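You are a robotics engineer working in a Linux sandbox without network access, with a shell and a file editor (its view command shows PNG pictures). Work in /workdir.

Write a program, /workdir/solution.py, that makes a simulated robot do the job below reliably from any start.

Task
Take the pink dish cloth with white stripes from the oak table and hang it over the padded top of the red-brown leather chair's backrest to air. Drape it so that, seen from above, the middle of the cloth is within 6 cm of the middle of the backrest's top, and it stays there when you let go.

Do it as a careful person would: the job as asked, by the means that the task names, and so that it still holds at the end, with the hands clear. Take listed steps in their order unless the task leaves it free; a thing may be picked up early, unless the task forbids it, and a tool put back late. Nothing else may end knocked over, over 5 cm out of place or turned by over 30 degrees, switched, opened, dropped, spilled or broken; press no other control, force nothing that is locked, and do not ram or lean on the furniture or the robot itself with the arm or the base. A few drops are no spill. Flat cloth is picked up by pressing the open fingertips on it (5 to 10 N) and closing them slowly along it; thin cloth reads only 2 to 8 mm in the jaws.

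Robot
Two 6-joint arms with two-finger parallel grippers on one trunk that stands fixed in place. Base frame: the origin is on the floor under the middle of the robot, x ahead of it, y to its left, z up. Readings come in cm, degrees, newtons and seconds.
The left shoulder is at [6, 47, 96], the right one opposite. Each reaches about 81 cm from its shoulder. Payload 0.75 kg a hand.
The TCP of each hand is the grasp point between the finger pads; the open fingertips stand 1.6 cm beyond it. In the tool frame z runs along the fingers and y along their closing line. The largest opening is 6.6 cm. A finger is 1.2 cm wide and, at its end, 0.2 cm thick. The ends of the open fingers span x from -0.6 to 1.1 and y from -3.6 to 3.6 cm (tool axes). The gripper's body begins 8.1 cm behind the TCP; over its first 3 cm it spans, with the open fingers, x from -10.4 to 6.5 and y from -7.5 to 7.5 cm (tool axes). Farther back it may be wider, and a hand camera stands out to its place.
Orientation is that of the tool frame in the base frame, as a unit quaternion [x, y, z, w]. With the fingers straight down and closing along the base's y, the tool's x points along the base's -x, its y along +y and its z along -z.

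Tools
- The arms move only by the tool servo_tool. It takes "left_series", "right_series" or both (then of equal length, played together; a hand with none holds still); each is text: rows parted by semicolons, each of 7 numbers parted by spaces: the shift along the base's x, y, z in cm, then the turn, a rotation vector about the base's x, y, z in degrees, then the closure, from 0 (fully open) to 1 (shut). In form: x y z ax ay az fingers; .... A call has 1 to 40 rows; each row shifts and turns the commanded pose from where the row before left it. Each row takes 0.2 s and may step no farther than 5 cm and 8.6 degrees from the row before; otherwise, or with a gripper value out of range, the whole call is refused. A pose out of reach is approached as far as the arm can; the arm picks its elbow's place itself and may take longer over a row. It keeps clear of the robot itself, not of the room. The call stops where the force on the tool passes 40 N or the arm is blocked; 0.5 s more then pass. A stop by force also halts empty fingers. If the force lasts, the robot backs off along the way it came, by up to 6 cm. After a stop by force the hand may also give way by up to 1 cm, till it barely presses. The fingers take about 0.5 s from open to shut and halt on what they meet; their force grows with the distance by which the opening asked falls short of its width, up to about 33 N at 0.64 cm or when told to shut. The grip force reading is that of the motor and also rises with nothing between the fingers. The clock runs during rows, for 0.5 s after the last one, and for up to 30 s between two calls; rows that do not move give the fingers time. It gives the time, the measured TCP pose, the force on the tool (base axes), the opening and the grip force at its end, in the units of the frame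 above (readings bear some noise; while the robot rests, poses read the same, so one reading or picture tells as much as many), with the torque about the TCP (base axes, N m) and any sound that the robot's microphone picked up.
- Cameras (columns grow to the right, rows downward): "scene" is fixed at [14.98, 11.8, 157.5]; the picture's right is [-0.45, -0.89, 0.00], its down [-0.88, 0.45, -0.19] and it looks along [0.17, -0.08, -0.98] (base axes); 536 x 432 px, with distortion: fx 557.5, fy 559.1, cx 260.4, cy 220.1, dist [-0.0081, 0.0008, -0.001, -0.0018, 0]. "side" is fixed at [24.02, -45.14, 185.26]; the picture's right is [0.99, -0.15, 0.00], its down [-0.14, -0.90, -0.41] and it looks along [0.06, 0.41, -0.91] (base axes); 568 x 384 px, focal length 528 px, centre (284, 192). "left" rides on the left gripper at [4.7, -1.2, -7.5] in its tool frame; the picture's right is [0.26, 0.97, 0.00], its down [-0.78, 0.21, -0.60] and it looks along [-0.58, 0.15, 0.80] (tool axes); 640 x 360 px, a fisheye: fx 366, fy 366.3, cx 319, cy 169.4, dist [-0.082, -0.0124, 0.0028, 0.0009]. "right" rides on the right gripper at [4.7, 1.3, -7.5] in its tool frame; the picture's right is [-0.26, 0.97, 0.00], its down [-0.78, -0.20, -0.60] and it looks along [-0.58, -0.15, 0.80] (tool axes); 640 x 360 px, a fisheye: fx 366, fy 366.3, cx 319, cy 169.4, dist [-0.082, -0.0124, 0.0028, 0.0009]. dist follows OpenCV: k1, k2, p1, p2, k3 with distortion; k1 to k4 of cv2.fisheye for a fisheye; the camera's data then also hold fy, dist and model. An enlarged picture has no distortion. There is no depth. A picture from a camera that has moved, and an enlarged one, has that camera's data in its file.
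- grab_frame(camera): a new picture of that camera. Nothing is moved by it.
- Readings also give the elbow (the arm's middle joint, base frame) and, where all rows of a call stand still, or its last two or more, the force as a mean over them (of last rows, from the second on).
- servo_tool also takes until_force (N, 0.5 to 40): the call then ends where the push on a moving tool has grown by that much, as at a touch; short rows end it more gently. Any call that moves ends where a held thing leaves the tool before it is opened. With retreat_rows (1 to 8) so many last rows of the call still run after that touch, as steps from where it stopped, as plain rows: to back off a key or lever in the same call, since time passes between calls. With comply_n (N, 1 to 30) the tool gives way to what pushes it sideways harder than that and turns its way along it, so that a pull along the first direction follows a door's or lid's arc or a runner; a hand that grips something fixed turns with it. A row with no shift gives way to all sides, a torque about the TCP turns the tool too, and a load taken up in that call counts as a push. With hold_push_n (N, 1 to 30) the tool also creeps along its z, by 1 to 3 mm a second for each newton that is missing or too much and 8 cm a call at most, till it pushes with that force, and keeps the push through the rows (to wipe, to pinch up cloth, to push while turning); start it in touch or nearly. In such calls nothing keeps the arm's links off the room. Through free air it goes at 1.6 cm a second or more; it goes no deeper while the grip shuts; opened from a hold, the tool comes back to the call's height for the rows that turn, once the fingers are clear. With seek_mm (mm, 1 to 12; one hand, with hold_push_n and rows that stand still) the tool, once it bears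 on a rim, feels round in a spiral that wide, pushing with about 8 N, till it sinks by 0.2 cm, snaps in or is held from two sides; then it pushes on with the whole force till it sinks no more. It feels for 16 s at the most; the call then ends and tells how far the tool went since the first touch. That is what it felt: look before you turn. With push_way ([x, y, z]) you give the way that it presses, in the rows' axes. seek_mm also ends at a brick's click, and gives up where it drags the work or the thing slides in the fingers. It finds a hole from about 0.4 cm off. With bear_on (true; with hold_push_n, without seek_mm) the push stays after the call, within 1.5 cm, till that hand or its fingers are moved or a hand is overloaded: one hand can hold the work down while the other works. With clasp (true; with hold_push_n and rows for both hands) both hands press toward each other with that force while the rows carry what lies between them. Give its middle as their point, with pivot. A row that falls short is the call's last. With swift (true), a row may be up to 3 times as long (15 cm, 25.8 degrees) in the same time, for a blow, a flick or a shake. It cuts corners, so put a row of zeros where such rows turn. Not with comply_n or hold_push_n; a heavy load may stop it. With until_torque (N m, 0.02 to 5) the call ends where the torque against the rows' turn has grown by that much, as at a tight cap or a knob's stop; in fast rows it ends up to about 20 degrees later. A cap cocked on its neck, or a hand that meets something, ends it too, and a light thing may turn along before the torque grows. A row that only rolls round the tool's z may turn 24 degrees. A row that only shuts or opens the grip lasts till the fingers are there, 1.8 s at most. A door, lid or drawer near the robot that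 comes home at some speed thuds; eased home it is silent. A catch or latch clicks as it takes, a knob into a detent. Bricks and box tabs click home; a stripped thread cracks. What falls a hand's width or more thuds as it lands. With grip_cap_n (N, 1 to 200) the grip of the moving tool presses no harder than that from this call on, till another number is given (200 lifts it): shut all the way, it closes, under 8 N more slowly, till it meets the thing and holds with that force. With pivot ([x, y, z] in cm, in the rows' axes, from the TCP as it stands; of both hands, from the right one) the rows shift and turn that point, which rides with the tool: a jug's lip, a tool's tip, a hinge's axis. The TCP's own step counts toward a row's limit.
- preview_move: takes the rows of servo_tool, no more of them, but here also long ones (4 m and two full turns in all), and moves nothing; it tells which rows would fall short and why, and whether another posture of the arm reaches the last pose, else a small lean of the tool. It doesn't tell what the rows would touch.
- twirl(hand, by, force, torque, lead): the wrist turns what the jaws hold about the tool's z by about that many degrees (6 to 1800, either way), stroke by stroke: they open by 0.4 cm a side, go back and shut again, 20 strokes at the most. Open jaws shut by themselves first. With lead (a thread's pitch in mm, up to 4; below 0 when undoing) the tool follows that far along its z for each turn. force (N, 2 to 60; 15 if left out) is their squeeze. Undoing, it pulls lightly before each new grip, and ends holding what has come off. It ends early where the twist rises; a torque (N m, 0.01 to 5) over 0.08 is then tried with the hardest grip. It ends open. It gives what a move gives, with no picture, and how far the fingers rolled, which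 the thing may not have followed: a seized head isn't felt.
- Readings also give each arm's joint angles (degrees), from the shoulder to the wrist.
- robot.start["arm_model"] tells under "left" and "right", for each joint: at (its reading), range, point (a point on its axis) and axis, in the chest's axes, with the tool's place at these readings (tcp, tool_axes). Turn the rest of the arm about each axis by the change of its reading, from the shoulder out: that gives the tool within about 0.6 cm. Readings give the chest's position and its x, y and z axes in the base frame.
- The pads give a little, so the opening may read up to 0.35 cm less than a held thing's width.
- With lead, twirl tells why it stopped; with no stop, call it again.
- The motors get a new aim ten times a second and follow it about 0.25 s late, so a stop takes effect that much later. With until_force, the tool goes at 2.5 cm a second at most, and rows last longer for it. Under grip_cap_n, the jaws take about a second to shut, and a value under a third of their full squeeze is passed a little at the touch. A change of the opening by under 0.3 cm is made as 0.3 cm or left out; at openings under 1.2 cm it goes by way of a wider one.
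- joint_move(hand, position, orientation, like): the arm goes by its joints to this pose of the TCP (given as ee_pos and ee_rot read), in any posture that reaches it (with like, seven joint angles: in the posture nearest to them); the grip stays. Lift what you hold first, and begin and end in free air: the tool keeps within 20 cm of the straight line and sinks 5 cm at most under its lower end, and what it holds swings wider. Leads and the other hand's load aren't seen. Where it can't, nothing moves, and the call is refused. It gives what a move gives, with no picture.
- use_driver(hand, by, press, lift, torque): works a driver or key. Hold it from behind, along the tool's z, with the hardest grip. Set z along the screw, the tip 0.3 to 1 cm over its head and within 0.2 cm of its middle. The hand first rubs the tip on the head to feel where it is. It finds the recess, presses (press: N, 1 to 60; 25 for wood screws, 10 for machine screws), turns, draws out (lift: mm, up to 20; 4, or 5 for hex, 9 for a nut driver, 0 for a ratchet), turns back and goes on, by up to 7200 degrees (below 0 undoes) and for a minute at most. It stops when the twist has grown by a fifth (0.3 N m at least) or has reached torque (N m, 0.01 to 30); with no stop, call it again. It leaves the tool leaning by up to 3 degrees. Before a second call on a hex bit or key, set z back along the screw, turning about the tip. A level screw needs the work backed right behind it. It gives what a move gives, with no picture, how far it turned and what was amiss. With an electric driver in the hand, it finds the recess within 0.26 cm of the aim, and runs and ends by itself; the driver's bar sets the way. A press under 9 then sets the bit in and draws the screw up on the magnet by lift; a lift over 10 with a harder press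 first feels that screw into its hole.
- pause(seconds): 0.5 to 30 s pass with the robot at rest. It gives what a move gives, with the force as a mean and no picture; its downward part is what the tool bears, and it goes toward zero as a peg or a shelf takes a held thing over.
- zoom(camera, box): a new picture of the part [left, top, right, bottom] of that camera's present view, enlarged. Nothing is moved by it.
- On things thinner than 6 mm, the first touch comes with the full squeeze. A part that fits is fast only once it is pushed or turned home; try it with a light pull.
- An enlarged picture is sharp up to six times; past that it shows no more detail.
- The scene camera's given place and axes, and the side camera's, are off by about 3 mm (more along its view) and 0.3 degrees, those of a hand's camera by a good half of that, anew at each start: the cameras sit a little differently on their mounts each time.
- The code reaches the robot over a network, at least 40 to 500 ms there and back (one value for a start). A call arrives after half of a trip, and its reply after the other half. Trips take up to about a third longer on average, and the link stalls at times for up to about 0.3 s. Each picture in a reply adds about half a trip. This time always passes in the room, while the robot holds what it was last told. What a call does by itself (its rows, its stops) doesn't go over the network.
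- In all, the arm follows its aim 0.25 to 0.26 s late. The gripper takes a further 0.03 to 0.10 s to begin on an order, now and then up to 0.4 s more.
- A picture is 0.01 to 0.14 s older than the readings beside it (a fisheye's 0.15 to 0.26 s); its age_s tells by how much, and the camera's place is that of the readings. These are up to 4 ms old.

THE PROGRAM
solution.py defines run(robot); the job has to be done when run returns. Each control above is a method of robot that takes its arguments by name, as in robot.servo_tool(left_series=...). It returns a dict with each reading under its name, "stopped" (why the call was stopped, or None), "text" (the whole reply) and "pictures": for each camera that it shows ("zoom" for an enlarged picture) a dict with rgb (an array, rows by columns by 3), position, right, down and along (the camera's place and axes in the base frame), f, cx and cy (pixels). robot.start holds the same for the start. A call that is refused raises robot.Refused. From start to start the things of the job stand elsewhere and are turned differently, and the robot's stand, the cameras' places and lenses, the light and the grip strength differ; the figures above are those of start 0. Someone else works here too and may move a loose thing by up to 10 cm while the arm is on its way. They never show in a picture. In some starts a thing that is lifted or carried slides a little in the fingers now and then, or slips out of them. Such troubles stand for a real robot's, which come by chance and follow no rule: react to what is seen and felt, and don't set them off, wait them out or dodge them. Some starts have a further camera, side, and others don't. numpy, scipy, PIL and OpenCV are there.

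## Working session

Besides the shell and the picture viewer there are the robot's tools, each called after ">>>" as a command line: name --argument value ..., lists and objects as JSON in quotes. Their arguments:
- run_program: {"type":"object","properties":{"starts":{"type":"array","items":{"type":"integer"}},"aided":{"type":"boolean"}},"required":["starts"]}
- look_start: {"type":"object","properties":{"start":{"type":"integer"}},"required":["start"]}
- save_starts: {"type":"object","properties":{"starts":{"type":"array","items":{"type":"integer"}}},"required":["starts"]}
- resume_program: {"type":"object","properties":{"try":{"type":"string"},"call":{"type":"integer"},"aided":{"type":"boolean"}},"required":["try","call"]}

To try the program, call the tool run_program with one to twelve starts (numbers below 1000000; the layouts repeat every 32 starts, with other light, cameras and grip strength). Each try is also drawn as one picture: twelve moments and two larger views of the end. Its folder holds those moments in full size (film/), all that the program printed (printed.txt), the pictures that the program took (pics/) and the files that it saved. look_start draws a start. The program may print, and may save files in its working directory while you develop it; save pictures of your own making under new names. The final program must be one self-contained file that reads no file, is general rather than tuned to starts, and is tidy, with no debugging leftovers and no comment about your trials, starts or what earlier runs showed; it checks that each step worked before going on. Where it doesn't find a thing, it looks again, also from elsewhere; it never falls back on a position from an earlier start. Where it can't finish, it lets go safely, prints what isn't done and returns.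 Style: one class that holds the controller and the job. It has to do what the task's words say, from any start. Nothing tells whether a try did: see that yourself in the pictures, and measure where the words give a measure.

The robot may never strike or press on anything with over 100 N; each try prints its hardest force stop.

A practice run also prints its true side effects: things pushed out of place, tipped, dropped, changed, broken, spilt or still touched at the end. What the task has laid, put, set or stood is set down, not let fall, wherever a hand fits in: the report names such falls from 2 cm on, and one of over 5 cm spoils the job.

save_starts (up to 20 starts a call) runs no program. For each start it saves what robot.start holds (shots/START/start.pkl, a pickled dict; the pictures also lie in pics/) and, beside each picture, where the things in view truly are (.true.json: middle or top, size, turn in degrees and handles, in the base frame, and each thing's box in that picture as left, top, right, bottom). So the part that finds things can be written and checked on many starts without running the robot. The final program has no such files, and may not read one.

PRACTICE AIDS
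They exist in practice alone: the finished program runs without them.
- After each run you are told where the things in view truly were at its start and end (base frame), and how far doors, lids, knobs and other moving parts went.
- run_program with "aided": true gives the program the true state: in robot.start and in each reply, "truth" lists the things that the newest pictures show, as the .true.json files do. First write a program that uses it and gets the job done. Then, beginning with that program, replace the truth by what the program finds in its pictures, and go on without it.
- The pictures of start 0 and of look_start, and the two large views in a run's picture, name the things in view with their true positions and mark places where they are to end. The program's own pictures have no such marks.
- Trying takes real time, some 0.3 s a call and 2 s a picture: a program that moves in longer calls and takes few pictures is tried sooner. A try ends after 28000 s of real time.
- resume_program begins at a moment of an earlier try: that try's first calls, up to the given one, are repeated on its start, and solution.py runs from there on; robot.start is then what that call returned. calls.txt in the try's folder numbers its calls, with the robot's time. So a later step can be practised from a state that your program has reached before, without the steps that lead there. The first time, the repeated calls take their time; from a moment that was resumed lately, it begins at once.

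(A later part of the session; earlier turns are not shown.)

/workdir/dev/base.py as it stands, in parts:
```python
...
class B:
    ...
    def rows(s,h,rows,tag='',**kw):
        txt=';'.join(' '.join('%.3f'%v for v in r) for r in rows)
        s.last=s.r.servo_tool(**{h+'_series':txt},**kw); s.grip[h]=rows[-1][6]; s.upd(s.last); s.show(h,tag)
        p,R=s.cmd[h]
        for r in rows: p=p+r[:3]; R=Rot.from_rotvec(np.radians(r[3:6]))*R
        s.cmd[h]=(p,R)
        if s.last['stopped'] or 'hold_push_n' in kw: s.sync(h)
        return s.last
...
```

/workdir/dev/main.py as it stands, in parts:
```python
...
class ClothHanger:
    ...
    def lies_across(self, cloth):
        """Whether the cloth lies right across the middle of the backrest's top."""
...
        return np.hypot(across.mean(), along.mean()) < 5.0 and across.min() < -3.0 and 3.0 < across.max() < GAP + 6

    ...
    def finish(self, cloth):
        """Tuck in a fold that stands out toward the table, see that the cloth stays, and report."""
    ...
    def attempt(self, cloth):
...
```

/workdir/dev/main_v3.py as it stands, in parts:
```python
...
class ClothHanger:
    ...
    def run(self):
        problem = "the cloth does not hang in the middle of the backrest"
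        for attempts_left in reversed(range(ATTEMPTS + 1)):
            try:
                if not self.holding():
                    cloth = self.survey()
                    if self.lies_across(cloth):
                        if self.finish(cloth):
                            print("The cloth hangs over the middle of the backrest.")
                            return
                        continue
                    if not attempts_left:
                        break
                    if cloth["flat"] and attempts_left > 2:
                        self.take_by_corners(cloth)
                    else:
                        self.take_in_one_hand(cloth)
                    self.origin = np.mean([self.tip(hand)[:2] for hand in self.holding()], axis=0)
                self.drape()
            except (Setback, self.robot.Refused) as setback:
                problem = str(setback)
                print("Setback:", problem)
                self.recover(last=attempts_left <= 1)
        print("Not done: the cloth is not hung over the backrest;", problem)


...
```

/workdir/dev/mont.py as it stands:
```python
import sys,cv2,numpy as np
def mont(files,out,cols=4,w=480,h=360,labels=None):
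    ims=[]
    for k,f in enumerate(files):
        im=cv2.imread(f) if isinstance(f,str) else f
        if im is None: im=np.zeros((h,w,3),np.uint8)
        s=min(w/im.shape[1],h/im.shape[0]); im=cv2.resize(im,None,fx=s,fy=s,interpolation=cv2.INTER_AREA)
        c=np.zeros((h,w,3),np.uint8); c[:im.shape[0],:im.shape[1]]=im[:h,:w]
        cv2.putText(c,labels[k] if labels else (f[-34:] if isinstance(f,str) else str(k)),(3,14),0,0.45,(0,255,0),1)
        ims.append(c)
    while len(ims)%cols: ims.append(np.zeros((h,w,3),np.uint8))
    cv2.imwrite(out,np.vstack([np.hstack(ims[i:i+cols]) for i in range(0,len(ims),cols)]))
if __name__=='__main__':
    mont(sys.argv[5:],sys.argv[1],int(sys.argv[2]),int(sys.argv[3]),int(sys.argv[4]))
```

View /workdir/dev/m.png

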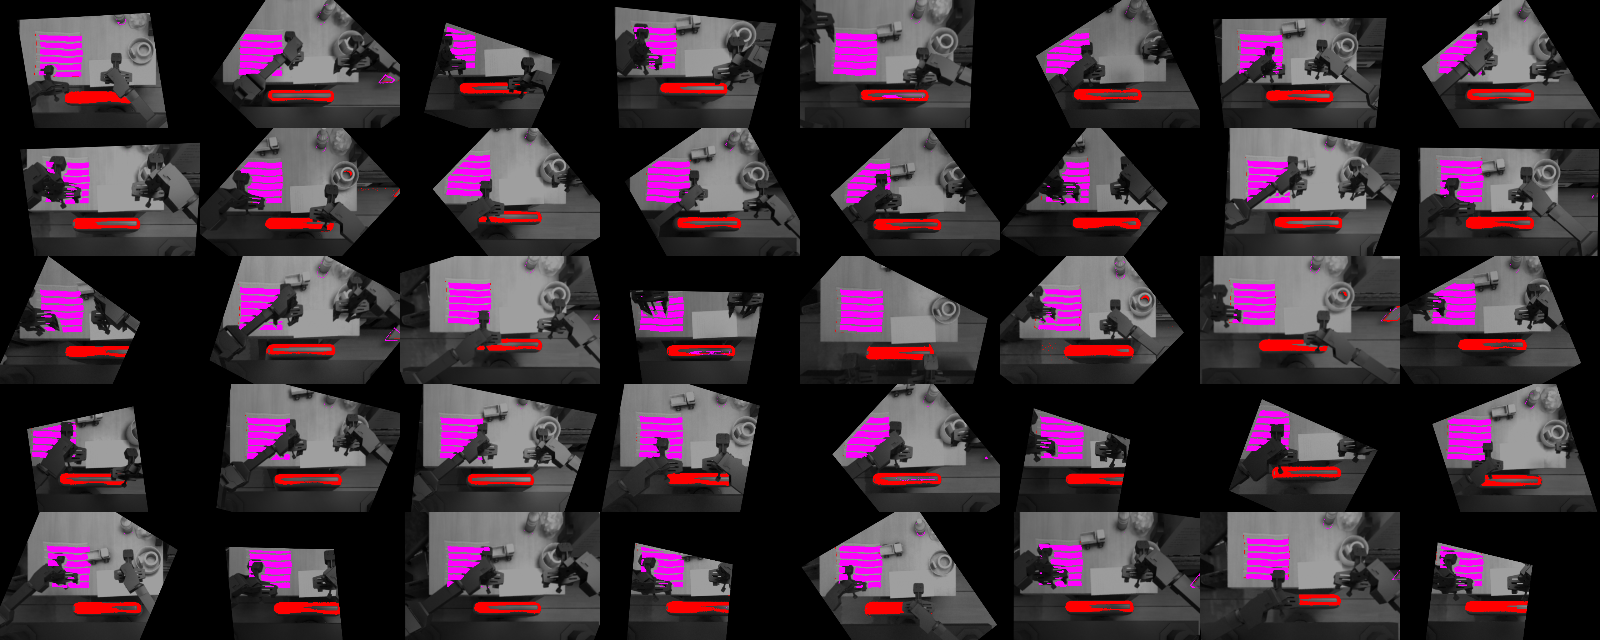

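```bash
cd /workdir && wc -l dev/main.py && cat -n dev/main.py | sed -n 1,420p
```

```text
664 dev/main.py
     1	"""Hang the pink dish cloth over the backrest of the leather chair."""
     2	import cv2
     3	import numpy as np
     4	from scipy.spatial import ConvexHull
     5	from scipy.spatial.transform import Rotation
     6	
     7	HANDS = ("left", "right")
     8	SIDE = {"left": 1.0, "right": -1.0}
     9	OTHER = {"left": "right", "right": "left"}
    10	UP = np.array([0.0, 0.0, 1.0])
    11	
    12	# The robot (cm, degrees, newtons).
    13	FINGERS_DOWN = Rotation.from_quat([0, 1, 0, 0])
    14	TIP = np.array([0.8, 0.0, 1.6])  # between the fingertips, in the tool frame
    15	WRIST = np.array([0.0, 0.0, -20.0])  # the wrist joint, in the tool frame
    16	WRIST_REACH = 58.6
    17	HALF_OPENING = 3.3
    18	MIN_SPAN = 18.0
    19	EASY_LEAN = 43
    20	MAX_LEAN_ON_TABLE = 48
    21	MAX_LEAN_IN_AIR = 75
    22	DECK_EDGE_X = 18.0
    23	PRESSING = {"hold_push_n": 7, "push_way": [0, 0, -1]}
    24	
    25	# The sizes of the things (cm).
    26	TABLE_TOP = 76.0
    27	BACKREST_TOP = 76.5
    28	BACKREST_THICKNESS = 10.0
    29	BACKREST_LENGTH = 48.0
    30	OUTLINE_HEIGHT = 72.0
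    31	GAP = 6.9  # from the backrest's middle to where fingers fit between it and the table
    32	CLOTH_SIDE = 30.0
    33	HANG = 24.0  # how far the cloth hangs below two hands
    34	HANG_FROM_CORNER = 35.0
    35	
    36	LOW = 10.0  # lifted no higher than this, the cloth falls flat again when it is put down
    37	ATTEMPTS = 6
    38	
    39	
    40	class Setback(Exception):
    41	    pass
    42	
    43	
    44	class ClothHanger:
    45	    def __init__(self, robot):
    46	        self.robot = robot
    47	        self.state = robot.start
    48	        chest = np.array(robot.start["chest position"])
    49	        self.shoulder = {h: chest + [6.0, 47.0 * SIDE[h], 0.0] for h in HANDS}
    50	        self.closure = {h: 0.0 for h in HANDS}
    51	        self.aim = {h: self.pose(h) for h in HANDS}
    52	        self.backrest = None
    53	        self.table_edge = None
    54	        self.home = None
    55	
    56	    # ------------------------------------------------------------ geometry
    57	
    58	    @staticmethod
    59	    def unit(vector):
    60	        return np.asarray(vector, float) / np.linalg.norm(vector)
    61	
    62	    @staticmethod
    63	    def left_of(direction):
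    64	        return np.array([-direction[1], direction[0]])
    65	
    66	    @staticmethod
    67	    def heading(direction):
    68	        return np.degrees(np.arctan2(direction[1], direction[0]))
    69	
    70	    @staticmethod
    71	    def direction(heading):
    72	        return np.array([np.cos(np.radians(heading)), np.sin(np.radians(heading))])
    73	
    74	    @staticmethod
    75	    def hand_for(place):
    76	        return "left" if place[1] > 0 else "right"
    77	
    78	    @staticmethod
    79	    def attitude(heading, lean=0.0):
    80	        """Fingers down, leaning toward the heading and closing across it."""
    81	        return Rotation.from_euler("ZY", [heading, -lean], degrees=True) * FINGERS_DOWN
    82	
    83	    def reaching_attitude(self, hand, tip, closing, max_lean, min_lean=0):
    84	        """The most upright attitude that reaches the tip and closes about along `closing`, and the lack of reach."""
    85	        wanted = self.heading(closing) - 90 * SIDE[hand]
    86	        offset = np.asarray(tip) - self.shoulder[hand]
    87	        headings, leans = np.meshgrid(np.linspace(wanted, self.heading(offset), 31),
    88	                                      np.arange(min_lean, max_lean + 1))
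    89	        sin, cos = np.sin(np.radians(leans)), np.cos(np.radians(leans))
    90	        across, _, along = TIP - WRIST
    91	        back = along * sin - across * cos
    92	        distance = np.linalg.norm([offset[0] - back * np.cos(np.radians(headings)),
    93	                                   offset[1] - back * np.sin(np.radians(headings)),
    94	                                   offset[2] + along * cos + across * sin], axis=0)
    95	        shortfall = np.maximum(distance - WRIST_REACH, 0)
    96	        best = np.argmin(1000 * shortfall + leans + 0.01 * (headings - wanted) ** 2)
    97	        return self.attitude(headings.flat[best], leans.flat[best]), shortfall.flat[best]
    98	
    99	    def lack_of_reach(self, hand, place, max_lean):
   100	        return self.reaching_attitude(hand, np.r_[place[:2], TABLE_TOP], [1, 0], max_lean)[1]
   101	
   102	    def from_backrest(self, points):
   103	        """How far points are from the backrest's middle: across it, toward the table, and along it."""
   104	        middle, front = self.backrest
   105	        return (points - middle) @ front, (points - middle) @ self.left_of(front)
   106	
   107	    def over_backrest(self, points, margin=0.0):
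   108	        across, along = self.from_backrest(points)
   109	        return (abs(across) < BACKREST_THICKNESS / 2 + margin) & (abs(along) < BACKREST_LENGTH / 2 + margin)
   110	
   111	    def over_table(self, points, margin=0.0):
   112	        return points[..., 0] > np.polyval(self.table_edge, points[..., 1]) - margin
   113	
   114	    # -------------------------------------------------------------- motion
   115	
   116	    def pose(self, hand):
   117	        """The measured place of the fingertips and attitude of the hand."""
   118	        attitude = Rotation.from_quat(self.state[hand + "_ee_rot"])
   119	        return self.state[hand + "_ee_pos"] + attitude.apply(TIP), attitude
   120	
   121	    def tip(self, hand):
   122	        return self.pose(hand)[0]
   123	
   124	    def roll(self, hand):
   125	        """The slope of the line from one fingertip to the other."""
   126	        return np.degrees(np.arcsin(self.pose(hand)[1].apply([0, 1, 0])[2]))
   127	
   128	    def holds(self, hand):
   129	        return self.closure[hand] == 1 and 0.05 < self.state[hand + "_finger_gap"] < 2.5
   130	
   131	    def holding(self):
   132	        return [hand for hand in HANDS if self.holds(hand)]
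   133	
   134	    def servo(self, rows, **options):
   135	        """Play rows {hand: [(fingertip place, attitude, closure)]}; False if they were cut short."""
   136	        series = {}
   137	        for hand, hand_rows in rows.items():
   138	            steps = []
   139	            for (last_tip, last_attitude, *_), (tip, attitude, closure) in zip([self.aim[hand], *hand_rows], hand_rows):
   140	                shift = tip - attitude.apply(TIP) - last_tip + last_attitude.apply(TIP)
   141	                steps.append(np.r_[shift, (attitude * last_attitude.inv()).as_rotvec(degrees=True), closure])
   142	            series[hand + "_series"] = ";".join(" ".join(f"{v:.3f}" for v in step) for step in steps)
   143	        self.state = self.robot.servo_tool(**series, **options)
   144	        cut_short = self.state["stopped"] or "out of reach" in self.state["text"]
   145	        for hand, hand_rows in rows.items():
   146	            tip, attitude, self.closure[hand] = hand_rows[-1]
   147	            if "hold_push_n" in options:  # the push leaves the command a little below the surface
   148	                tip = np.r_[tip[:2], self.tip(hand)[2] - 1.5]
   149	            self.aim[hand] = self.pose(hand) if cut_short else (tip, attitude)
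   150	        return not cut_short
   151	
   152	    def move(self, *waypoints, step=3.0, **options):
   153	        """Pass through waypoints {hand: (fingertip place, attitude)}; False if stopped."""
   154	        rows = {hand: [] for hand in waypoints[0]}
   155	        for start, end in zip((self.aim, *waypoints), waypoints):
   156	            shifts = {h: np.asarray(end[h][0], float) - start[h][0] for h in rows}
   157	            turns = {h: (end[h][1] * start[h][1].inv()).as_rotvec() for h in rows}
   158	            count = 1 + int(max(max(np.linalg.norm(shifts[h]) / step, np.linalg.norm(turns[h]) / 0.12) for h in rows))
   159	            for h in rows:
   160	                rows[h] += [(start[h][0] + t * shifts[h], Rotation.from_rotvec(t * turns[h]) * start[h][1], self.closure[h])
   161	                            for t in np.arange(1, count + 1) / count]
   162	        total = len(next(iter(rows.values())))
   163	        return all(self.servo({hand: rows[hand][first:first + 40] for hand in rows}, **options)
   164	                   for first in range(0, total, 40))
   165	
   166	    def go(self, *waypoints, step=3.0):
   167	        """Like move, but the hands have to arrive with what they hold."""
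   168	        held = self.holding()
   169	        arrived = self.move(*waypoints, step=step)
   170	        if self.holding() != held:
   171	            raise Setback("the cloth slipped out of the fingers")
   172	        if not arrived:
   173	            raise Setback("the arm was stopped short")
   174	
   175	    def shift(self, hands, offset, step=1.5, **options):
   176	        return self.move({h: (self.aim[h][0] + offset, self.aim[h][1]) for h in hands}, step=step, **options)
   177	
   178	    def settle(self, waypoint, tolerance=0.5):
   179	        """Make up for the sag and friction of the joints."""
   180	        for _ in range(2):
   181	            off = {h: pose for h, pose in waypoint.items() if np.linalg.norm(self.tip(h) - pose[0]) > tolerance}
   182	            if off:
   183	                self.aim.update({h: (self.tip(h), self.aim[h][1]) for h in off})
   184	                self.go(off, step=1.0)
   185	
   186	    def set_fingers(self, hands, closures, **options):
   187	        return self.servo({hand: [(*self.aim[hand], c) for c in closures] for hand in hands}, **options)
   188	
   189	    def overhead(self, hand, tip):
   190	        """A place well above this one, drawn toward the shoulder so that it stays in reach."""
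   191	        x, y, z = tip + 5 * self.unit(self.shoulder[hand] - tip)
   192	        return np.array([x, y, max(z, TABLE_TOP + 18)])
   193	
   194	    def park(self, hands=HANDS):
   195	        """Raise the hands, bring them in front of their shoulders and open them."""
   196	        aside = {h: ([28.0, 42.0 * SIDE[h], TABLE_TOP + 24], self.attitude(-30 * SIDE[h])) for h in hands}
   197	        aside = {h: pose for h, pose in aside.items() if np.linalg.norm(self.tip(h) - pose[0]) > 2.0}
   198	        if aside:
   199	            self.go({h: (self.overhead(h, self.tip(h)), self.aim[h][1]) for h in aside}, aside)
   200	            self.settle(aside, 2.0)
   201	        if any(self.closure[hand] for hand in hands):
   202	            self.set_fingers(hands, [0.0] * 2)
   203	
   204	    def press(self, hand):
   205	        """Lower the fingertips until they bear on what is under them."""
   206	        for _ in range(4):
   207	            height = self.tip(hand)[2]
   208	            if not self.set_fingers([hand], [self.closure[hand]] * 4, **PRESSING):
   209	                break
   210	            if abs(height - self.tip(hand)[2]) < 0.1:
   211	                return
   212	        raise Setback("the fingertips find no firm rest")
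   213	
   214	    def rock(self, hand, angle, closures=(0.0,) * 6):
   215	        """Change the roll by this angle while the fingertips press."""
   216	        tip, attitude = self.aim[hand]
   217	        turn = np.radians(angle) * self.unit(np.cross(attitude.apply([0, 1, 0]), UP))
   218	        shares = np.minimum(1.5 * np.arange(1, len(closures) + 1) / len(closures), 1)
   219	        self.servo({hand: [(tip, Rotation.from_rotvec(share * turn) * attitude, closure)
   220	                           for share, closure in zip(shares, closures)]}, **PRESSING)
   221	        return self.roll(hand), self.tip(hand)[2]
   222	
   223	    def roll_to(self, hand, roll):
   224	        for _ in range(3):
   225	            if abs(roll - self.roll(hand)) > 0.7:
   226	                self.rock(hand, roll - self.roll(hand))
   227	
   228	    def find_level(self, hand):
   229	        """The roll at which both fingertips touch: there the hand stands lowest."""
   230	        (roll_a, height_a), (roll_b, height_b) = self.rock(hand, 7), self.rock(hand, -14)
   231	        return np.clip((roll_a + roll_b) / 2 - np.degrees((height_a - height_b) / (2 * HALF_OPENING)), -6, 6)
   232	
   233	    # -------------------------------------------------------------- vision
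   234	
   235	    def picture(self, camera):
   236	        return self.robot.grab_frame(camera=camera)["pictures"][camera]
   237	
   238	    @staticmethod
   239	    def project(picture, points):
   240	        rays = points - picture["position"]
   241	        x, y, z = (rays @ picture[axis] for axis in ("right", "down", "along"))
   242	        k = picture.get("dist", np.zeros(5))
   243	        if picture.get("model") == "fisheye":
   244	            radius = np.hypot(x, y) + 1e-9
   245	            angle = np.minimum(np.arctan2(radius, z), 1.5)
   246	            scale = angle * np.polyval([*k[3::-1], 1], angle ** 2) / radius
   247	            u, v = x * scale, y * scale
   248	        else:
   249	            x, y = (np.clip(c / np.maximum(z, 1e-3), -2, 2) for c in (x, y))
   250	            r2 = x * x + y * y
   251	            scale = np.polyval([k[4], k[1], k[0], 1], r2)
   252	            u = x * scale + 2 * k[2] * x * y + k[3] * (r2 + 2 * x * x)
   253	            v = y * scale + 2 * k[3] * x * y + k[2] * (r2 + 2 * y * y)
   254	        return picture["f"] * u + picture["cx"], picture.get("fy", picture["f"]) * v + picture["cy"]
   255	
   256	    def top_view(self, picture, height, centre=(50.0, 0.0), half=(45.0, 70.0), cell=0.25):
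   257	        """The picture laid on a level plane: each cell's place and what colour it shows."""
   258	        x, y = np.meshgrid(*(c + np.arange(-h, h, cell) for c, h in zip(centre, half)), indexing="ij")
   259	        u, v = self.project(picture, np.dstack([x, y, np.full_like(x, height)]))
   260	        rgb = cv2.GaussianBlur(np.asarray(picture["rgb"], np.float32) / 255, (0, 0), 0.8)
   261	        rgb = cv2.remap(rgb, u.astype(np.float32), v.astype(np.float32), cv2.INTER_LINEAR)
   262	        hue, saturation, value = cv2.split(cv2.cvtColor(rgb, cv2.COLOR_RGB2HSV))
   263	        hue = (hue + 180) % 360 - 180
   264	        magenta = rgb @ [0.5, -1.0, 0.5] > 0.085 * value
   265	        return {
   266	            "xy": np.dstack([x, y]),
   267	            "cell": cell,
   268	            "value": value,
   269	            "pink": magenta & (hue > -75) & (hue < 0) & (saturation < 0.65) & (value > 0.28),
   270	            "leather": (hue > 2) & (hue < 22) & (saturation > 0.38) & (value > 0.12),
   271	            "oak": (hue > 24) & (hue < 58) & (saturation > 0.25) & (value > 0.3),
   272	        }
   273	
   274	    @staticmethod
   275	    def morph(mask, operation, size, cell):
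   276	        width = int(size / cell) | 1
   277	        kernel = cv2.getStructuringElement(cv2.MORPH_ELLIPSE, (width, width))
   278	        return cv2.morphologyEx(mask.astype(np.uint8), operation, kernel) > 0
   279	
   280	    def patch(self, mask, cell, bridge=3.0):
   281	        """The largest patch of a mask, without specks and with gaps up to `bridge` closed."""
   282	        mask = self.morph(self.morph(mask, cv2.MORPH_OPEN, 0.8, cell), cv2.MORPH_CLOSE, bridge, cell)
   283	        count, labels, stats, _ = cv2.connectedComponentsWithStats(mask.astype(np.uint8))
   284	        return labels == 1 + np.argmax(stats[1:, cv2.CC_STAT_AREA]) if count > 1 else mask
   285	
   286	    def leather_view(self, picture):
   287	        """A top view with the lit top of the backrest marked; its sides and the seat are darker."""
   288	        view = self.top_view(picture, OUTLINE_HEIGHT)
   289	        leather = self.patch(view["leather"], view["cell"])
   290	        bright = np.percentile(view["value"][leather], 80) if leather.any() else 1.0
   291	        return {**view, "lit": view["leather"] & (view["value"] > 0.68 * bright)}
   292	
   293	    def find_backrest(self, picture):
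   294	        """The middle of the backrest's top and its direction toward the table, or None."""
   295	        view = self.leather_view(picture)
   296	        points = view["xy"][self.patch(view["lit"], view["cell"])]
   297	        if len(points) * view["cell"] ** 2 < 0.3 * BACKREST_LENGTH * BACKREST_THICKNESS:
   298	            return None
   299	        _, size, angle = cv2.minAreaRect(points.astype(np.float32))
   300	        if abs(max(size) - BACKREST_LENGTH) > 6:
   301	            return None
   302	        front = self.direction(angle + (90 if size[0] > size[1] else 0))
   303	        front *= np.sign(front[0])
   304	        along = points @ self.left_of(front)
   305	        slices = [points[abs(along - s) < 0.5] for s in np.arange(along.min() + 5, along.max() - 5)]
   306	        edge = np.array([p[np.argmax(p @ front)] for p in slices], np.float32)
   307	        line = cv2.fitLine(edge, cv2.DIST_L1, 0, 0.01, 0.01).ravel().astype(float)
   308	        front = self.left_of(line[:2])
   309	        front *= np.sign(front[0])
   310	        along = points @ self.left_of(front)
   311	        middle = (along.min() + along.max()) / 2
   312	        return (line[2:] @ front - BACKREST_THICKNESS / 2) * front + middle * self.left_of(front), front
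   313	
   314	    def follow_backrest(self, picture):
   315	        """Shift the known backrest by what it takes to cover the leather in view, however little that is."""
   316	        view = self.leather_view(picture)
   317	        solid = self.morph(view["lit"], cv2.MORPH_OPEN, 2.0, view["cell"])
   318	        points = view["xy"][solid & self.over_backrest(view["xy"], 12.0)]
   319	        middle, front = self.backrest
   320	        for axis, size in ((front, BACKREST_THICKNESS), (self.left_of(front), BACKREST_LENGTH)):
   321	            offsets = (points - middle) @ axis
   322	            beyond = offsets.max(initial=size / 2) + offsets.min(initial=-size / 2)
   323	            if abs(beyond) > 2.0:
   324	                middle = middle + beyond * axis
   325	        return middle, front
   326	
   327	    def find_table_edge(self, picture):
   328	        """Slope and offset of the line x(y) where the bright table top begins, or None."""
   329	        view = self.top_view(picture, TABLE_TOP, self.backrest[0] + [23.0, 0.0], (20.0, 50.0))
   330	        before, after = (np.roll(view["value"], cells, axis=0) for cells in (2, -2))
   331	        rise = (after - before) * (before > 0) * (np.roll(view["oak"], -4, axis=0) & ~np.roll(view["oak"], 12, axis=0))
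   332	        x, y = view["xy"][rise > 0.1].T
   333	        bins = view["xy"][:, 0, 0] - view["cell"] / 2
   334	        slopes = np.arange(-0.4, 0.4, 0.005)
   335	        votes = np.array([np.convolve(np.histogram(x - slope * y, bins, weights=rise[rise > 0.1])[0], [1, 2, 1], "same")
   336	                          for slope in slopes])
   337	        slope, row = np.unravel_index(np.argmax(votes), votes.shape)
   338	        return (slopes[slope], view["xy"][row, 0, 0]) if votes.max() > 40 else None
   339	
   340	    def find_cloth(self, picture):
   341	        """What a picture shows of the cloth, or None."""
   342	        view = self.top_view(picture, TABLE_TOP)
   343	        points = view["xy"][self.patch(view["pink"], view["cell"])]
   344	        if len(points) * view["cell"] ** 2 < 25:
   345	            return None
   346	        middle, size, angle = cv2.minAreaRect(points.astype(np.float32))
   347	        flat = min(size) > 0.8 * CLOTH_SIDE and ConvexHull(points).volume > 0.85 * np.prod(size)
   348	        return {"points": points, "middle": np.array(middle), "flat": flat,
   349	                "inward": self.direction((angle + 45) % 90 - 45)}
   350	
   351	    def cloth_around(self, hand, place, radius):
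   352	        """The points of the cloth that a hand's camera sees around this place and at its height."""
   353	        view = self.top_view(self.picture(hand), place[2], place[:2], (radius, radius), 0.15)
   354	        pink = self.morph(view["pink"], cv2.MORPH_OPEN, 0.5, view["cell"])
   355	        return view["xy"][pink & self.morph(self.patch(pink, view["cell"]), cv2.MORPH_DILATE, 1.0, view["cell"])]
   356	
   357	    def look_down_at(self, place):
   358	        hand = self.hand_for(place)
   359	        heading = self.heading(place - self.shoulder[hand][:2])
   360	        attitude = self.attitude(heading - 14 * SIDE[hand])
   361	        self.move({hand: (np.r_[place - 25 * self.direction(heading), TABLE_TOP + 32], attitude)})
   362	        picture = self.picture(hand)
   363	        self.park([hand])
   364	        return picture
   365	
   366	    def search(self, name, find, scene, places):
   367	        """Look for a thing in the scene picture, then by the side camera, then by the hands at these places."""
   368	        found = find(scene)
   369	        if not found and "side" in self.robot.start["pictures"]:
   370	            found = find(self.picture("side"))
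   371	        for place in places:
   372	            found = found or find(self.look_down_at(np.array(place)))
   373	        if not found:
   374	            raise Setback(f"the {name} is nowhere to be seen")
   375	        return found
   376	
   377	    def survey(self):
   378	        """With the hands out of the way, find the backrest, the table's edge and the cloth."""
   379	        self.park()
   380	        scene = self.picture("scene")
   381	        if self.backrest:
   382	            self.backrest = self.follow_backrest(scene)
   383	        else:
   384	            self.backrest = self.search("backrest", self.find_backrest, scene, [(32, 5), (32, -5)])
   385	        self.table_edge = self.table_edge or self.search("table", self.find_table_edge, scene, [(45, 10), (45, -10)])
   386	        cloth = self.search("cloth", self.find_cloth, scene, [(60, 35), (55, 5), (60, -30)])
   387	        for _ in range(2):
   388	            if not cloth["flat"] and self.over_table(cloth["middle"]):
   389	                cloth = self.find_cloth(self.look_down_at(cloth["middle"])) or cloth
   390	        if self.home is None:
   391	            self.home = cloth["middle"]
   392	        return cloth
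   393	
   394	    # ---------------------------------------------------------- picking up
   395	
   396	    def plan_grip(self, hand, points, corner):
   397	        """The pose nearest to the corner in which both open fingertips stand on flat cloth, or astride a rumple."""
   398	        if len(points) < 400:
   399	            raise Setback("the cloth is not where it was")
   400	        outward, closing = corner["outward"], corner["closing"]
   401	        points = np.r_[points, points - 4 * outward]  # the cloth goes on where glare or a finger hides it
   402	        normals, offsets = np.hsplit(ConvexHull(points).equations, [2])
   403	        points = points[self.over_table(points, -HALF_OPENING - 0.7)]
   404	        for _ in range(2):
   405	            room = HALF_OPENING * abs(normals @ closing) + 0.8 * (normals @ self.left_of(closing)) ** 4
   406	            margins = 1.2 + (room if corner["flat"] else 1.0)
   407	            inside = points[(points @ normals.T + offsets.T + margins).max(axis=1) < 0]
   408	            if not len(inside):
   409	                raise Setback("there is no room on the cloth for the fingertips")
   410	            tip = np.r_[inside[np.argmax(inside @ outward)], TABLE_TOP]
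   411	            attitude = self.reaching_attitude(hand, tip, corner["closing"], MAX_LEAN_ON_TABLE)[0]
   412	            closing = attitude.apply([0, 1, 0])[:2]
   413	        return tip, attitude
   414	
   415	    def approach(self, hand, grip, corner):
   416	        """Hover with the camera on a grip until a close look agrees with it; gives the cloth's points there."""
   417	        for _ in range(3):
   418	            tip, attitude = grip
   419	            hover = tip + np.r_[7 * self.unit(attitude.apply([1, 0, 0])[:2]), 6]
   420	            over = [{hand: (hover + 9 * UP, attitude)}] if np.linalg.norm(hover - self.tip(hand)) > 15 else []
```

```bash
cd /workdir && cat -n dev/main.py | sed -n 420,900p; cat dev/dbg.py
```

```text
   420	            over = [{hand: (hover + 9 * UP, attitude)}] if np.linalg.norm(hover - self.tip(hand)) > 15 else []
   421	            self.go(*over, {hand: (hover, attitude)})
   422	            points = self.cloth_around(hand, tip, 14.0)
   423	            grip = self.plan_grip(hand, points, corner)
   424	            if np.linalg.norm(grip[0] - self.tip(OTHER[hand])) < MIN_SPAN:
   425	                raise Setback("there is no room on the cloth for two hands")
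   426	            if np.linalg.norm(grip[0] - tip) < 3.5:
   427	                return points
   428	        raise Setback("the cloth is not where it was")
   429	
   430	    def touch(self, hand, tip, attitude):
   431	        if self.lack_of_reach(hand, tip, MAX_LEAN_ON_TABLE) > 0.5:
   432	            raise Setback("the cloth is out of reach")
   433	        if np.linalg.norm(tip - self.tip(hand)) > 15:
   434	            self.go({hand: (self.overhead(hand, tip), attitude)})
   435	        self.go({hand: (tip + 5 * UP, attitude)}, {hand: (tip + 0.8 * UP, attitude)}, step=1.2)
   436	        self.press(hand)
   437	
   438	    def gather(self, hand, roll, sweep):
   439	        """Close the pressing fingertips while the load rocks from one to the other, until they hold a fold."""
   440	        for offset in (0, 2.5, -2.5):
   441	            self.roll_to(hand, roll + offset)
   442	            self.rock(hand, sweep, np.linspace(0.06, 1, 14))
   443	            opening = self.state[hand + "_finger_gap"] / (2 * HALF_OPENING)
   444	            if opening > 0.2:
   445	                self.set_fingers([hand], np.linspace(1.05 - opening, 1, 8), **PRESSING)
   446	            self.set_fingers([hand], [1.0] * 3)
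   447	            if self.holds(hand):
   448	                return
   449	            self.rock(hand, -sweep, [*np.linspace(0.9, 0, 8), 0.0])
   450	        raise Setback("the pinch caught no cloth")
   451	
   452	    def pinch_rumple(self, hand, grip):
   453	        self.touch(hand, *grip)
   454	        self.gather(hand, -1.5, 3)
   455	
   456	    def pinch_corner(self, hand, points, corner):
   457	        """Set both fingertips inside a corner, check their place by the camera, and pinch."""
   458	        grip = self.plan_grip(hand, points, corner)
   459	        if not corner["flat"]:
   460	            return self.pinch_rumple(hand, grip)
   461	        level, lag = None, np.zeros(3)
   462	        raising_outer = np.sign(grip[1].apply([0, 1, 0])[:2] @ corner["outward"])
   463	        for _ in range(4):
   464	            self.touch(hand, grip[0] + lag, grip[1])
   465	            level = self.find_level(hand) if level is None else level
   466	            self.roll_to(hand, level - 1.5 * raising_outer)
   467	            lag[:2] = np.clip(grip[0] + lag - self.tip(hand), -0.6, 0.6)[:2]
   468	            grip = self.plan_grip(hand, self.cloth_around(hand, self.tip(hand), 9.0), corner)
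   469	            if np.linalg.norm((grip[0] - self.tip(hand))[:2] - 0.15 * corner["outward"]) < 0.9:
   470	                return self.gather(hand, self.roll(hand), 5 * raising_outer)
   471	            self.shift([hand], 6.5 * UP)
   472	        raise Setback("the fingertips do not land on the corner")
   473	
   474	    def draw_closer(self, hand, grip, flat):
   475	        """Slide the cloth under this hand's fingertips until the other hand reaches that spot."""
   476	        goal = grip[0].copy()
   477	        while self.lack_of_reach(OTHER[hand], goal[:2] + [0.5, SIDE[hand]], EASY_LEAN) > 0:
   478	            goal -= [0.25 * self.over_table(goal, -5.8), 0.15 * SIDE[hand], 0]
   479	            if np.linalg.norm(goal - grip[0]) > CLOTH_SIDE:
   480	                raise Setback("the cloth is out of reach")
   481	        self.closure[hand] = 0.0 if flat else 0.7  # wide open fingers would stand beside a rumple, not on it
   482	        self.touch(hand, *grip)
   483	        self.shift([hand], (goal - self.tip(hand)) * [1, 1, 0], step=0.5, **PRESSING)
   484	        self.shift([hand], 7 * UP)
   485	        self.closure[hand] = 0.0
   486	
   487	    def take_in_both_hands(self, cloth):
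   488	        """Pinch a flat cloth at its two near corners, a rumpled one at its two ends."""
   489	        inward, nearness = (cloth["inward"], 1.0) if cloth["flat"] else (self.backrest[1], 0.2)
   490	        near = self.hand_for(cloth["middle"])
   491	        far = OTHER[near]
   492	        near_corner, far_corner = ({"outward": SIDE[hand] * self.left_of(inward) - nearness * inward,
   493	                                    "closing": inward, "flat": cloth["flat"]} for hand in (near, far))
   494	        grip = first = self.plan_grip(near, cloth["points"], far_corner)
   495	        points = self.approach(near, grip, far_corner)
   496	        for _ in range(3):
   497	            if self.lack_of_reach(far, self.plan_grip(far, points, far_corner)[0], EASY_LEAN) < 0.4:
   498	                break
   499	            self.draw_closer(near, self.plan_grip(near, points, far_corner), cloth["flat"])
   500	            grip = np.r_[self.tip(near)[:2], TABLE_TOP], grip[1]
   501	            points = self.approach(near, grip, far_corner)
   502	        self.park([near])
   503	        self.pinch_corner(far, points, far_corner)
   504	        drawn = (grip[0] - first[0])[:2] * [0.5, 1]
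   505	        grip = self.plan_grip(near, cloth["points"] + drawn, near_corner)
   506	        self.pinch_corner(near, self.approach(near, grip, near_corner), near_corner)
   507	
   508	    def take_in_one_hand(self, cloth):
   509	        """Pinch a heaped or misplaced cloth near its end, where the table or the backrest bears it."""
   510	        points = cloth["points"]
   511	        borne = points[self.over_table(points, -HALF_OPENING - 1) | self.over_backrest(points, -HALF_OPENING - 0.5)]
   512	        if len(borne) < 100:
   513	            raise Setback("the cloth has fallen out of reach")
   514	        end = borne[np.argmax(np.linalg.norm(borne - points.mean(axis=0), axis=1) - 0.3 * borne[:, 0])]
   515	        tip = np.r_[borne[np.linalg.norm(borne - end, axis=1) < 6].mean(axis=0), TABLE_TOP]
   516	        hand = self.hand_for(tip)
   517	        self.pinch_rumple(hand, (tip, self.reaching_attitude(hand, tip, self.backrest[1], MAX_LEAN_ON_TABLE)[0]))
   518	
   519	    # ------------------------------------------------------------- hanging
   520	
   521	    def edge_pose(self, hands, middle, height, facing, span):
   522	        """The hands' poses on a level line, leaning apart enough to clear each other."""
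   523	        apart = int(np.clip(2.5 * (27 - span), 5, 35)) if span else 0
   524	        tips = {h: np.r_[middle + SIDE[h] * span / 2 * self.left_of(facing), height] for h in hands}
   525	        return {h: (tips[h], self.reaching_attitude(h, tips[h], facing, MAX_LEAN_IN_AIR, apart)[0]) for h in hands}
   526	
   527	    def drape(self, flat):
   528	        """Lower the cloth's free end behind the backrest, draw the rest over the top and let it down in front."""
   529	        left, right = (self.tip(hand) for hand in HANDS)
   530	        start, edge = (left + right)[:2] / 2, (right - left)[:2]
   531	        facing, span = self.left_of(self.unit(edge)), np.linalg.norm(edge) - 1.2
   532	        clear = BACKREST_TOP + HANG + 6
   533	        self.go(*(self.edge_pose(HANDS, start, height, facing, span)
   534	                  for height in np.linspace(left[2] + 5, clear, 5)), step=1.5)
   535	
   536	        self.backrest = self.follow_backrest(self.picture("scene"))
   537	        middle, front = self.backrest
   538	
   539	        def at(ahead, above):
   540	            return self.edge_pose(HANDS, middle + ahead * front, BACKREST_TOP + above, front, span)
   541	
   542	        way = middle + 16 * front - start
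   543	        self.go(*(self.edge_pose(HANDS, start + t * way, clear, self.unit(facing + t * (front - facing)), span)
   544	                  for t in np.linspace(0.2, 1, 5)), step=2.0)
   545	        self.settle(at(16, HANG + 4), 1.5)
   546	        half = BACKREST_THICKNESS / 2
   547	        behind = -half - min((middle[0] - half - DECK_EDGE_X) / 2, 3.0)
   548	        self.go(at(half, HANG + 3), at(behind - 2, HANG + 2), at(behind - 1, HANG - 2), at(behind, HANG - 6),
   549	                at(behind, HANG / 2), step=1.0)
   550	        if flat:
   551	            self.go(at(0, HANG / 3), at(GAP + 2, 4.0), at(GAP, 4.0), at(GAP, 1.5), step=1.0)
   552	            self.settle(at(GAP, 1.0), 0.4)
   553	            self.dip(HANDS, at)
   554	        else:  # the weight of a rumpled cloth is close to the fingers, so they let go on the top
   555	            self.go(at(-3, HANG / 3), at(2.5, 3.0), step=1.0)
   556	            self.settle(at(2.5, 1.0))
   557	            self.set_fingers(HANDS, np.linspace(0.9, 0.5, 5))
   558	            self.shift(HANDS, 9 * UP, step=0.7)
   559	
   560	    def dip(self, hands, at):
   561	        """Lower the fingers between backrest and table, let go there and come up again."""
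   562	        self.move(at(GAP, -3.2), step=0.6)
   563	        self.set_fingers(hands, [0.8] * 3)
   564	        # Rising away from the backrest keeps the fingers from dragging the cloth back up.
   565	        self.go(at(GAP + 0.7, -2.5), at(GAP + 1.4, 1.5), at(GAP + 2.5, 7), step=0.5)
   566	
   567	    def tuck(self, along):
   568	        """Push a fold down into the gap, this far along the backrest from its middle."""
   569	        middle, front = self.backrest
   570	        spot = middle + along * self.left_of(front)
   571	        hands = [self.hand_for(spot)]
   572	
   573	        def at(ahead, above):
   574	            return self.edge_pose(hands, spot + ahead * front, BACKREST_TOP + above, front, 0)
   575	
   576	        self.set_fingers(hands, [1.0] * 2)
   577	        self.go(at(GAP - 1.5, 18), at(GAP - 1.5, 5))
   578	        self.settle(at(GAP - 1.5, 3.5), 0.4)
   579	        self.dip(hands, at)
   580	
   581	    def lies_across(self, cloth):
   582	        """Whether the cloth lies right across the middle of the backrest's top."""
   583	        across, along = self.from_backrest(cloth["points"])
   584	        return np.hypot(across.mean(), along.mean()) < 5.0 and across.min() < -3.0 and 3.0 < across.max() < GAP + 6
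   585	
   586	    def is_spread(self, cloth):
   587	        """Whether a cloth across the backrest covers both of its flanks with its whole width."""
   588	        across, along = self.from_backrest(cloth["points"])
   589	        return all(np.ptp(along[flank]) > 0.8 * CLOTH_SIDE for flank in (across < -3.0, across > 3.0))
   590	
   591	    def finish(self, cloth):
   592	        """Tuck in a fold that stands out toward the table, see that the cloth stays, and report."""
   593	        for _ in range(2):
   594	            across, along = self.from_backrest(cloth["points"])
   595	            bulge = across > GAP - 0.5
   596	            if self.lies_across(cloth) and self.is_spread(cloth) and bulge.mean() > 0.015:
   597	                self.tuck(along[bulge].mean())
   598	                cloth = self.survey()
   599	        self.state = self.robot.pause(seconds=3)
   600	        later = self.survey()
   601	        if not self.lies_across(later) or np.linalg.norm(later["middle"] - cloth["middle"]) > 1.5:
   602	            raise Setback("the cloth does not stay in place")
   603	        if self.is_spread(later):
   604	            print("The cloth hangs over the middle of the backrest.")
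   605	        else:
   606	            print("Not fully done: the cloth is on the middle of the backrest, but rumpled rather than spread.")
   607	
   608	    # ---------------------------------------------------------- recovering
   609	
   610	    def lay_out(self, hands):
   611	        """Lower the hanging cloth where it was found; from one hand, trail it along the table's edge."""
   612	        tips = np.array([self.tip(hand)[:2] for hand in hands])
   613	        front, span, hang = self.backrest[1], np.linalg.norm(tips[0] - tips[-1]), HANG
   614	        first = last = np.array([np.polyval(self.table_edge, self.home[1]) + 10, self.home[1]])
   615	        if len(hands) == 1:
   616	            self.park([OTHER[hands[0]]])
   617	            near, hang = self.hand_for(first), HANG_FROM_CORNER
   618	            trail = 0.45 * CLOTH_SIDE * SIDE[near] * self.left_of(front)
   619	            first, last = first - trail, first + (trail if near in hands else -trail)
   620	        way = [(tips.mean(axis=0), hang + 6), (first, hang + 6)]
   621	        way += [(first + t * (last - first), hang + t * (2 - hang)) for t in np.linspace(0, 1, 5)]
   622	        self.move(*(self.edge_pose(hands, middle, TABLE_TOP + above, front, span) for middle, above in way), step=2.0)
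   623	
   624	    def put_down(self):
   625	        """Rest the held cloth on a surface and let go of it."""
   626	        hands = self.holding()
   627	        if max(self.tip(hand)[2] for hand in hands) > TABLE_TOP + LOW:
   628	            self.lay_out(hands)
   629	        self.shift(hands, min(TABLE_TOP + 1.5 - min(self.tip(hand)[2] for hand in hands), 0) * UP, step=1.0)
   630	        self.set_fingers(hands, np.linspace(0.9, 0.6, 4))
   631	
   632	    # ------------------------------------------------------------- the job
   633	
   634	    def attempt(self, cloth):
   635	        """Hang the cloth up or, if two hands cannot take it as it lies, lift it to be laid out."""
   636	        points = cloth["points"]
   637	        if np.ptp(points[:, 1]) > 0.8 * CLOTH_SIDE and self.over_table(points, 2.0).mean() > 0.8:
   638	            self.take_in_both_hands(cloth)
   639	            self.drape(cloth["flat"])
   640	        else:
   641	            self.take_in_one_hand(cloth)
   642	            self.shift(self.holding(), 2 * LOW * UP)
   643	
   644	    def run(self):
   645	        problem = "it does not hang in the middle of the backrest"
   646	        for attempts_left in reversed(range(ATTEMPTS + 1)):
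   647	            try:
   648	                if self.holding():
   649	                    self.put_down()
   650	                cloth = self.survey()
   651	                if not self.lies_across(cloth):
   652	                    if attempts_left:
   653	                        self.attempt(cloth)
   654	                elif self.finish(cloth):
   655	                    print("The cloth hangs over the middle of the backrest.")
   656	                    return
   657	            except (Setback, self.robot.Refused) as setback:
   658	                problem = str(setback)
   659	                print("Setback:", problem)
   660	        print("Not done: the cloth is not hung over the backrest;", problem)
   661	
   662	
   663	def run(robot):
   664	    ClothHanger(robot).run()


# ---- development wrapper
np.set_printoptions(precision=1, suppress=True, linewidth=200)
def _fmt(v):
    if isinstance(v, dict): return {k: _fmt(x) for k, x in v.items() if k not in ('points', 'rgb', 'xy')} if 'rgb' not in v else 'pic'
    if isinstance(v, (tuple, list)): return [_fmt(x) for x in v]
    if isinstance(v, np.ndarray): return np.round(v.astype(float), 2).tolist() if v.size < 10 else v.shape
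    if isinstance(v, (float, np.floating)): return round(float(v), 2)
    if isinstance(v, np.poly1d): return _fmt(v.c)
    if isinstance(v, np.bool_): return bool(v)
    if isinstance(v, Rotation): return np.round((v * FINGERS_DOWN.inv()).as_euler('ZYX', degrees=True)).tolist()
    return v
def _wrap(name):
    f = getattr(ClothHanger, name)
    def g(self, *a, **k):
        if not name.startswith(('find', 'plan', 'follow', 'judge')): print('>>', name, _fmt(a))
        r = f(self, *a, **k)
        if r is not None or name.startswith('find'): print('  ', name, '=', _fmt(r))
        return r
    setattr(ClothHanger, name, g)
for _n in list(vars(ClothHanger)):
    if _n.startswith(('find', 'plan', 'pinch', 'draw', 'drape', 'survey', 'follow', 'judge', 'take_in', 'put_down', 'recover', 'tuck', 'finish')): _wrap(_n)
_servo = ClothHanger.servo
def _s(self, rows, **o):
    r = _servo(self, rows, **o)
    print('     t%.0f n%d' % (self.state['time'], len(list(rows.values())[0])), *['%s aim%s tip%s %s F%s g%.2f' % (h[0], self.aim[h][0], self.tip(h), str(_fmt(self.pose(h)[1]))+' r%.1f z%.2f'%(self.roll(h),self.tip(h)[2]), np.round(self.state[h + '_ft_force']), self.state[h + '_finger_gap']) for h in rows], 'PUSH' if 'hold_push_n' in o else '', ('STOP ' + self.state['stopped'][:110]) if self.state['stopped'] else '', *[l for l in self.state['text'].split('\n') if 'sound' in l or 'heard' in l or not (l.startswith(('left_','right_','chest','time','stop')) or 'joints allow' in l)])
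    if EXTRA and len(rows) == 2 and min(self.closure.values()) > .5 and self.tip('left')[2] < 79 and self.tip('left')[0] < self.backrest[0][0] + 9 and self.closure['left'] == 1:
        self.picture('left')
    return r
ClothHanger.servo = _s
def _p(self, camera):
    r = self.robot.grab_frame(camera=camera)
    t = [x for x in r.get('truth') or [] if x['name'] == 'dish cloth']
    print('     pic', camera, *([t[0]['centre'], t[0].get('own_corners')] if t else []))
    return r['pictures'][camera]
ClothHanger.picture = _p
EXTRA = False
def run(robot):
    import contextlib, io, traceback
    out = io.StringIO()
    with contextlib.redirect_stdout(out):
        try: ClothHanger(robot).run()
        except Exception: traceback.print_exc(file=out)
    open('log.txt', 'w').write(out.getvalue())
    print('\n'.join(l[:150] for l in out.getvalue().split('\n') if l and l[0] not in ' >'))
```

```bash
cd /workdir && python3 - <<'E'
s=open('dev/main.py').read()
old='''                if not self.lies_across(cloth):
                    if attempts_left:
                        self.attempt(cloth)
                elif self.finish(cloth):
                    print("The cloth hangs over the middle of the backrest.")
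                    return
'''
new='''                if self.lies_across(cloth):
                    self.finish(cloth)
                    return
                if attempts_left:
                    self.attempt(cloth)
'''
assert old in s
s=s.replace(old,new)
old='''            for h in rows:
                rows[h] += [(start[h][0] + t * shifts[h], Rotation.from_rotvec(t * turns[h]) * start[h][1], self.closure[h])
                            for t in np.arange(1, count + 1) / count]
'''
new='''            for h in rows:
                tip, attitude = start[h]
                rows[h] += [(tip + t * shifts[h], Rotation.from_rotvec(t * turns[h]) * attitude, self.closure[h])
                            for t in np.arange(1, count + 1) / count]
'''
assert old in s
s=s.replace(old,new)
open('dev/main.py','w').write(s)
E
awk 'length>120{print FILENAME": "FNR}' dev/main.py; cat dev/main.py dev/dbg.py > solution.py; python3 -c "import solution"; cat dev/summ2.py; cat dev/last.sh
```

```text
import sys,glob,re
for d in sorted(glob.glob('/workdir/runs/%s_*'%sys.argv[1]),key=lambda d:int(d.split('start')[1])):
    L=open(d+'/log.txt').read().split('\n'); o=[]
    for i,l in enumerate(L):
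        if l.startswith('>>'): o.append(l.split()[1].replace('take_in_','')[:6]+(l.split()[2][2] if l.split()[1] in('pinch_corner','draw_closer') else ''))
        elif 'find_level' in l: o.append('L'+l.split()[-1])
        elif 'STOP' in l: o.append('STOP('+l.split('STOP')[1][:70]+')')
        elif 'out of reach,' in l: o.append('REACH')
        elif 'sound' in l or 'heard' in l: o.append('SOUND('+l[-60:]+')')
        elif ' n14 ' in l and 'PUSH' in l and ' n3 ' in L[i+1]: o.append('g'+re.findall(r' g([\d.]+)',l)[0]+'/'+(re.findall(r' g([\d.]+)',L[i+1]) or '?')[0])
        elif l.strip().startswith('pic'): o.append('.'+l.split()[1][0])
        elif l and l[0] not in ' >': o.append('['+l[:70]+']')
        elif len(re.findall(r' g([\d.]+)',l))==2 and max(map(float,re.findall(r' g([\d.]+)',l)))<1.1:
            g='(%s %s)'%tuple('%.1f'%float(x) for x in re.findall(r' g([\d.]+)',l))
            if g not in o[-4:]: o.append(g)
    print(d.split('start')[1],' '.join(o))
#!/bin/bash
# last.sh N [cols w h] : montage of the last N pictures of the newest run
R=${R:-$(ls -d /workdir/runs/* | tail -1)}
python3 /workdir/dev/mont.py /workdir/dev/m.png ${2:-4} ${3:-450} ${4:-310} $(ls $R/pics/*.png | tail -$1)
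```

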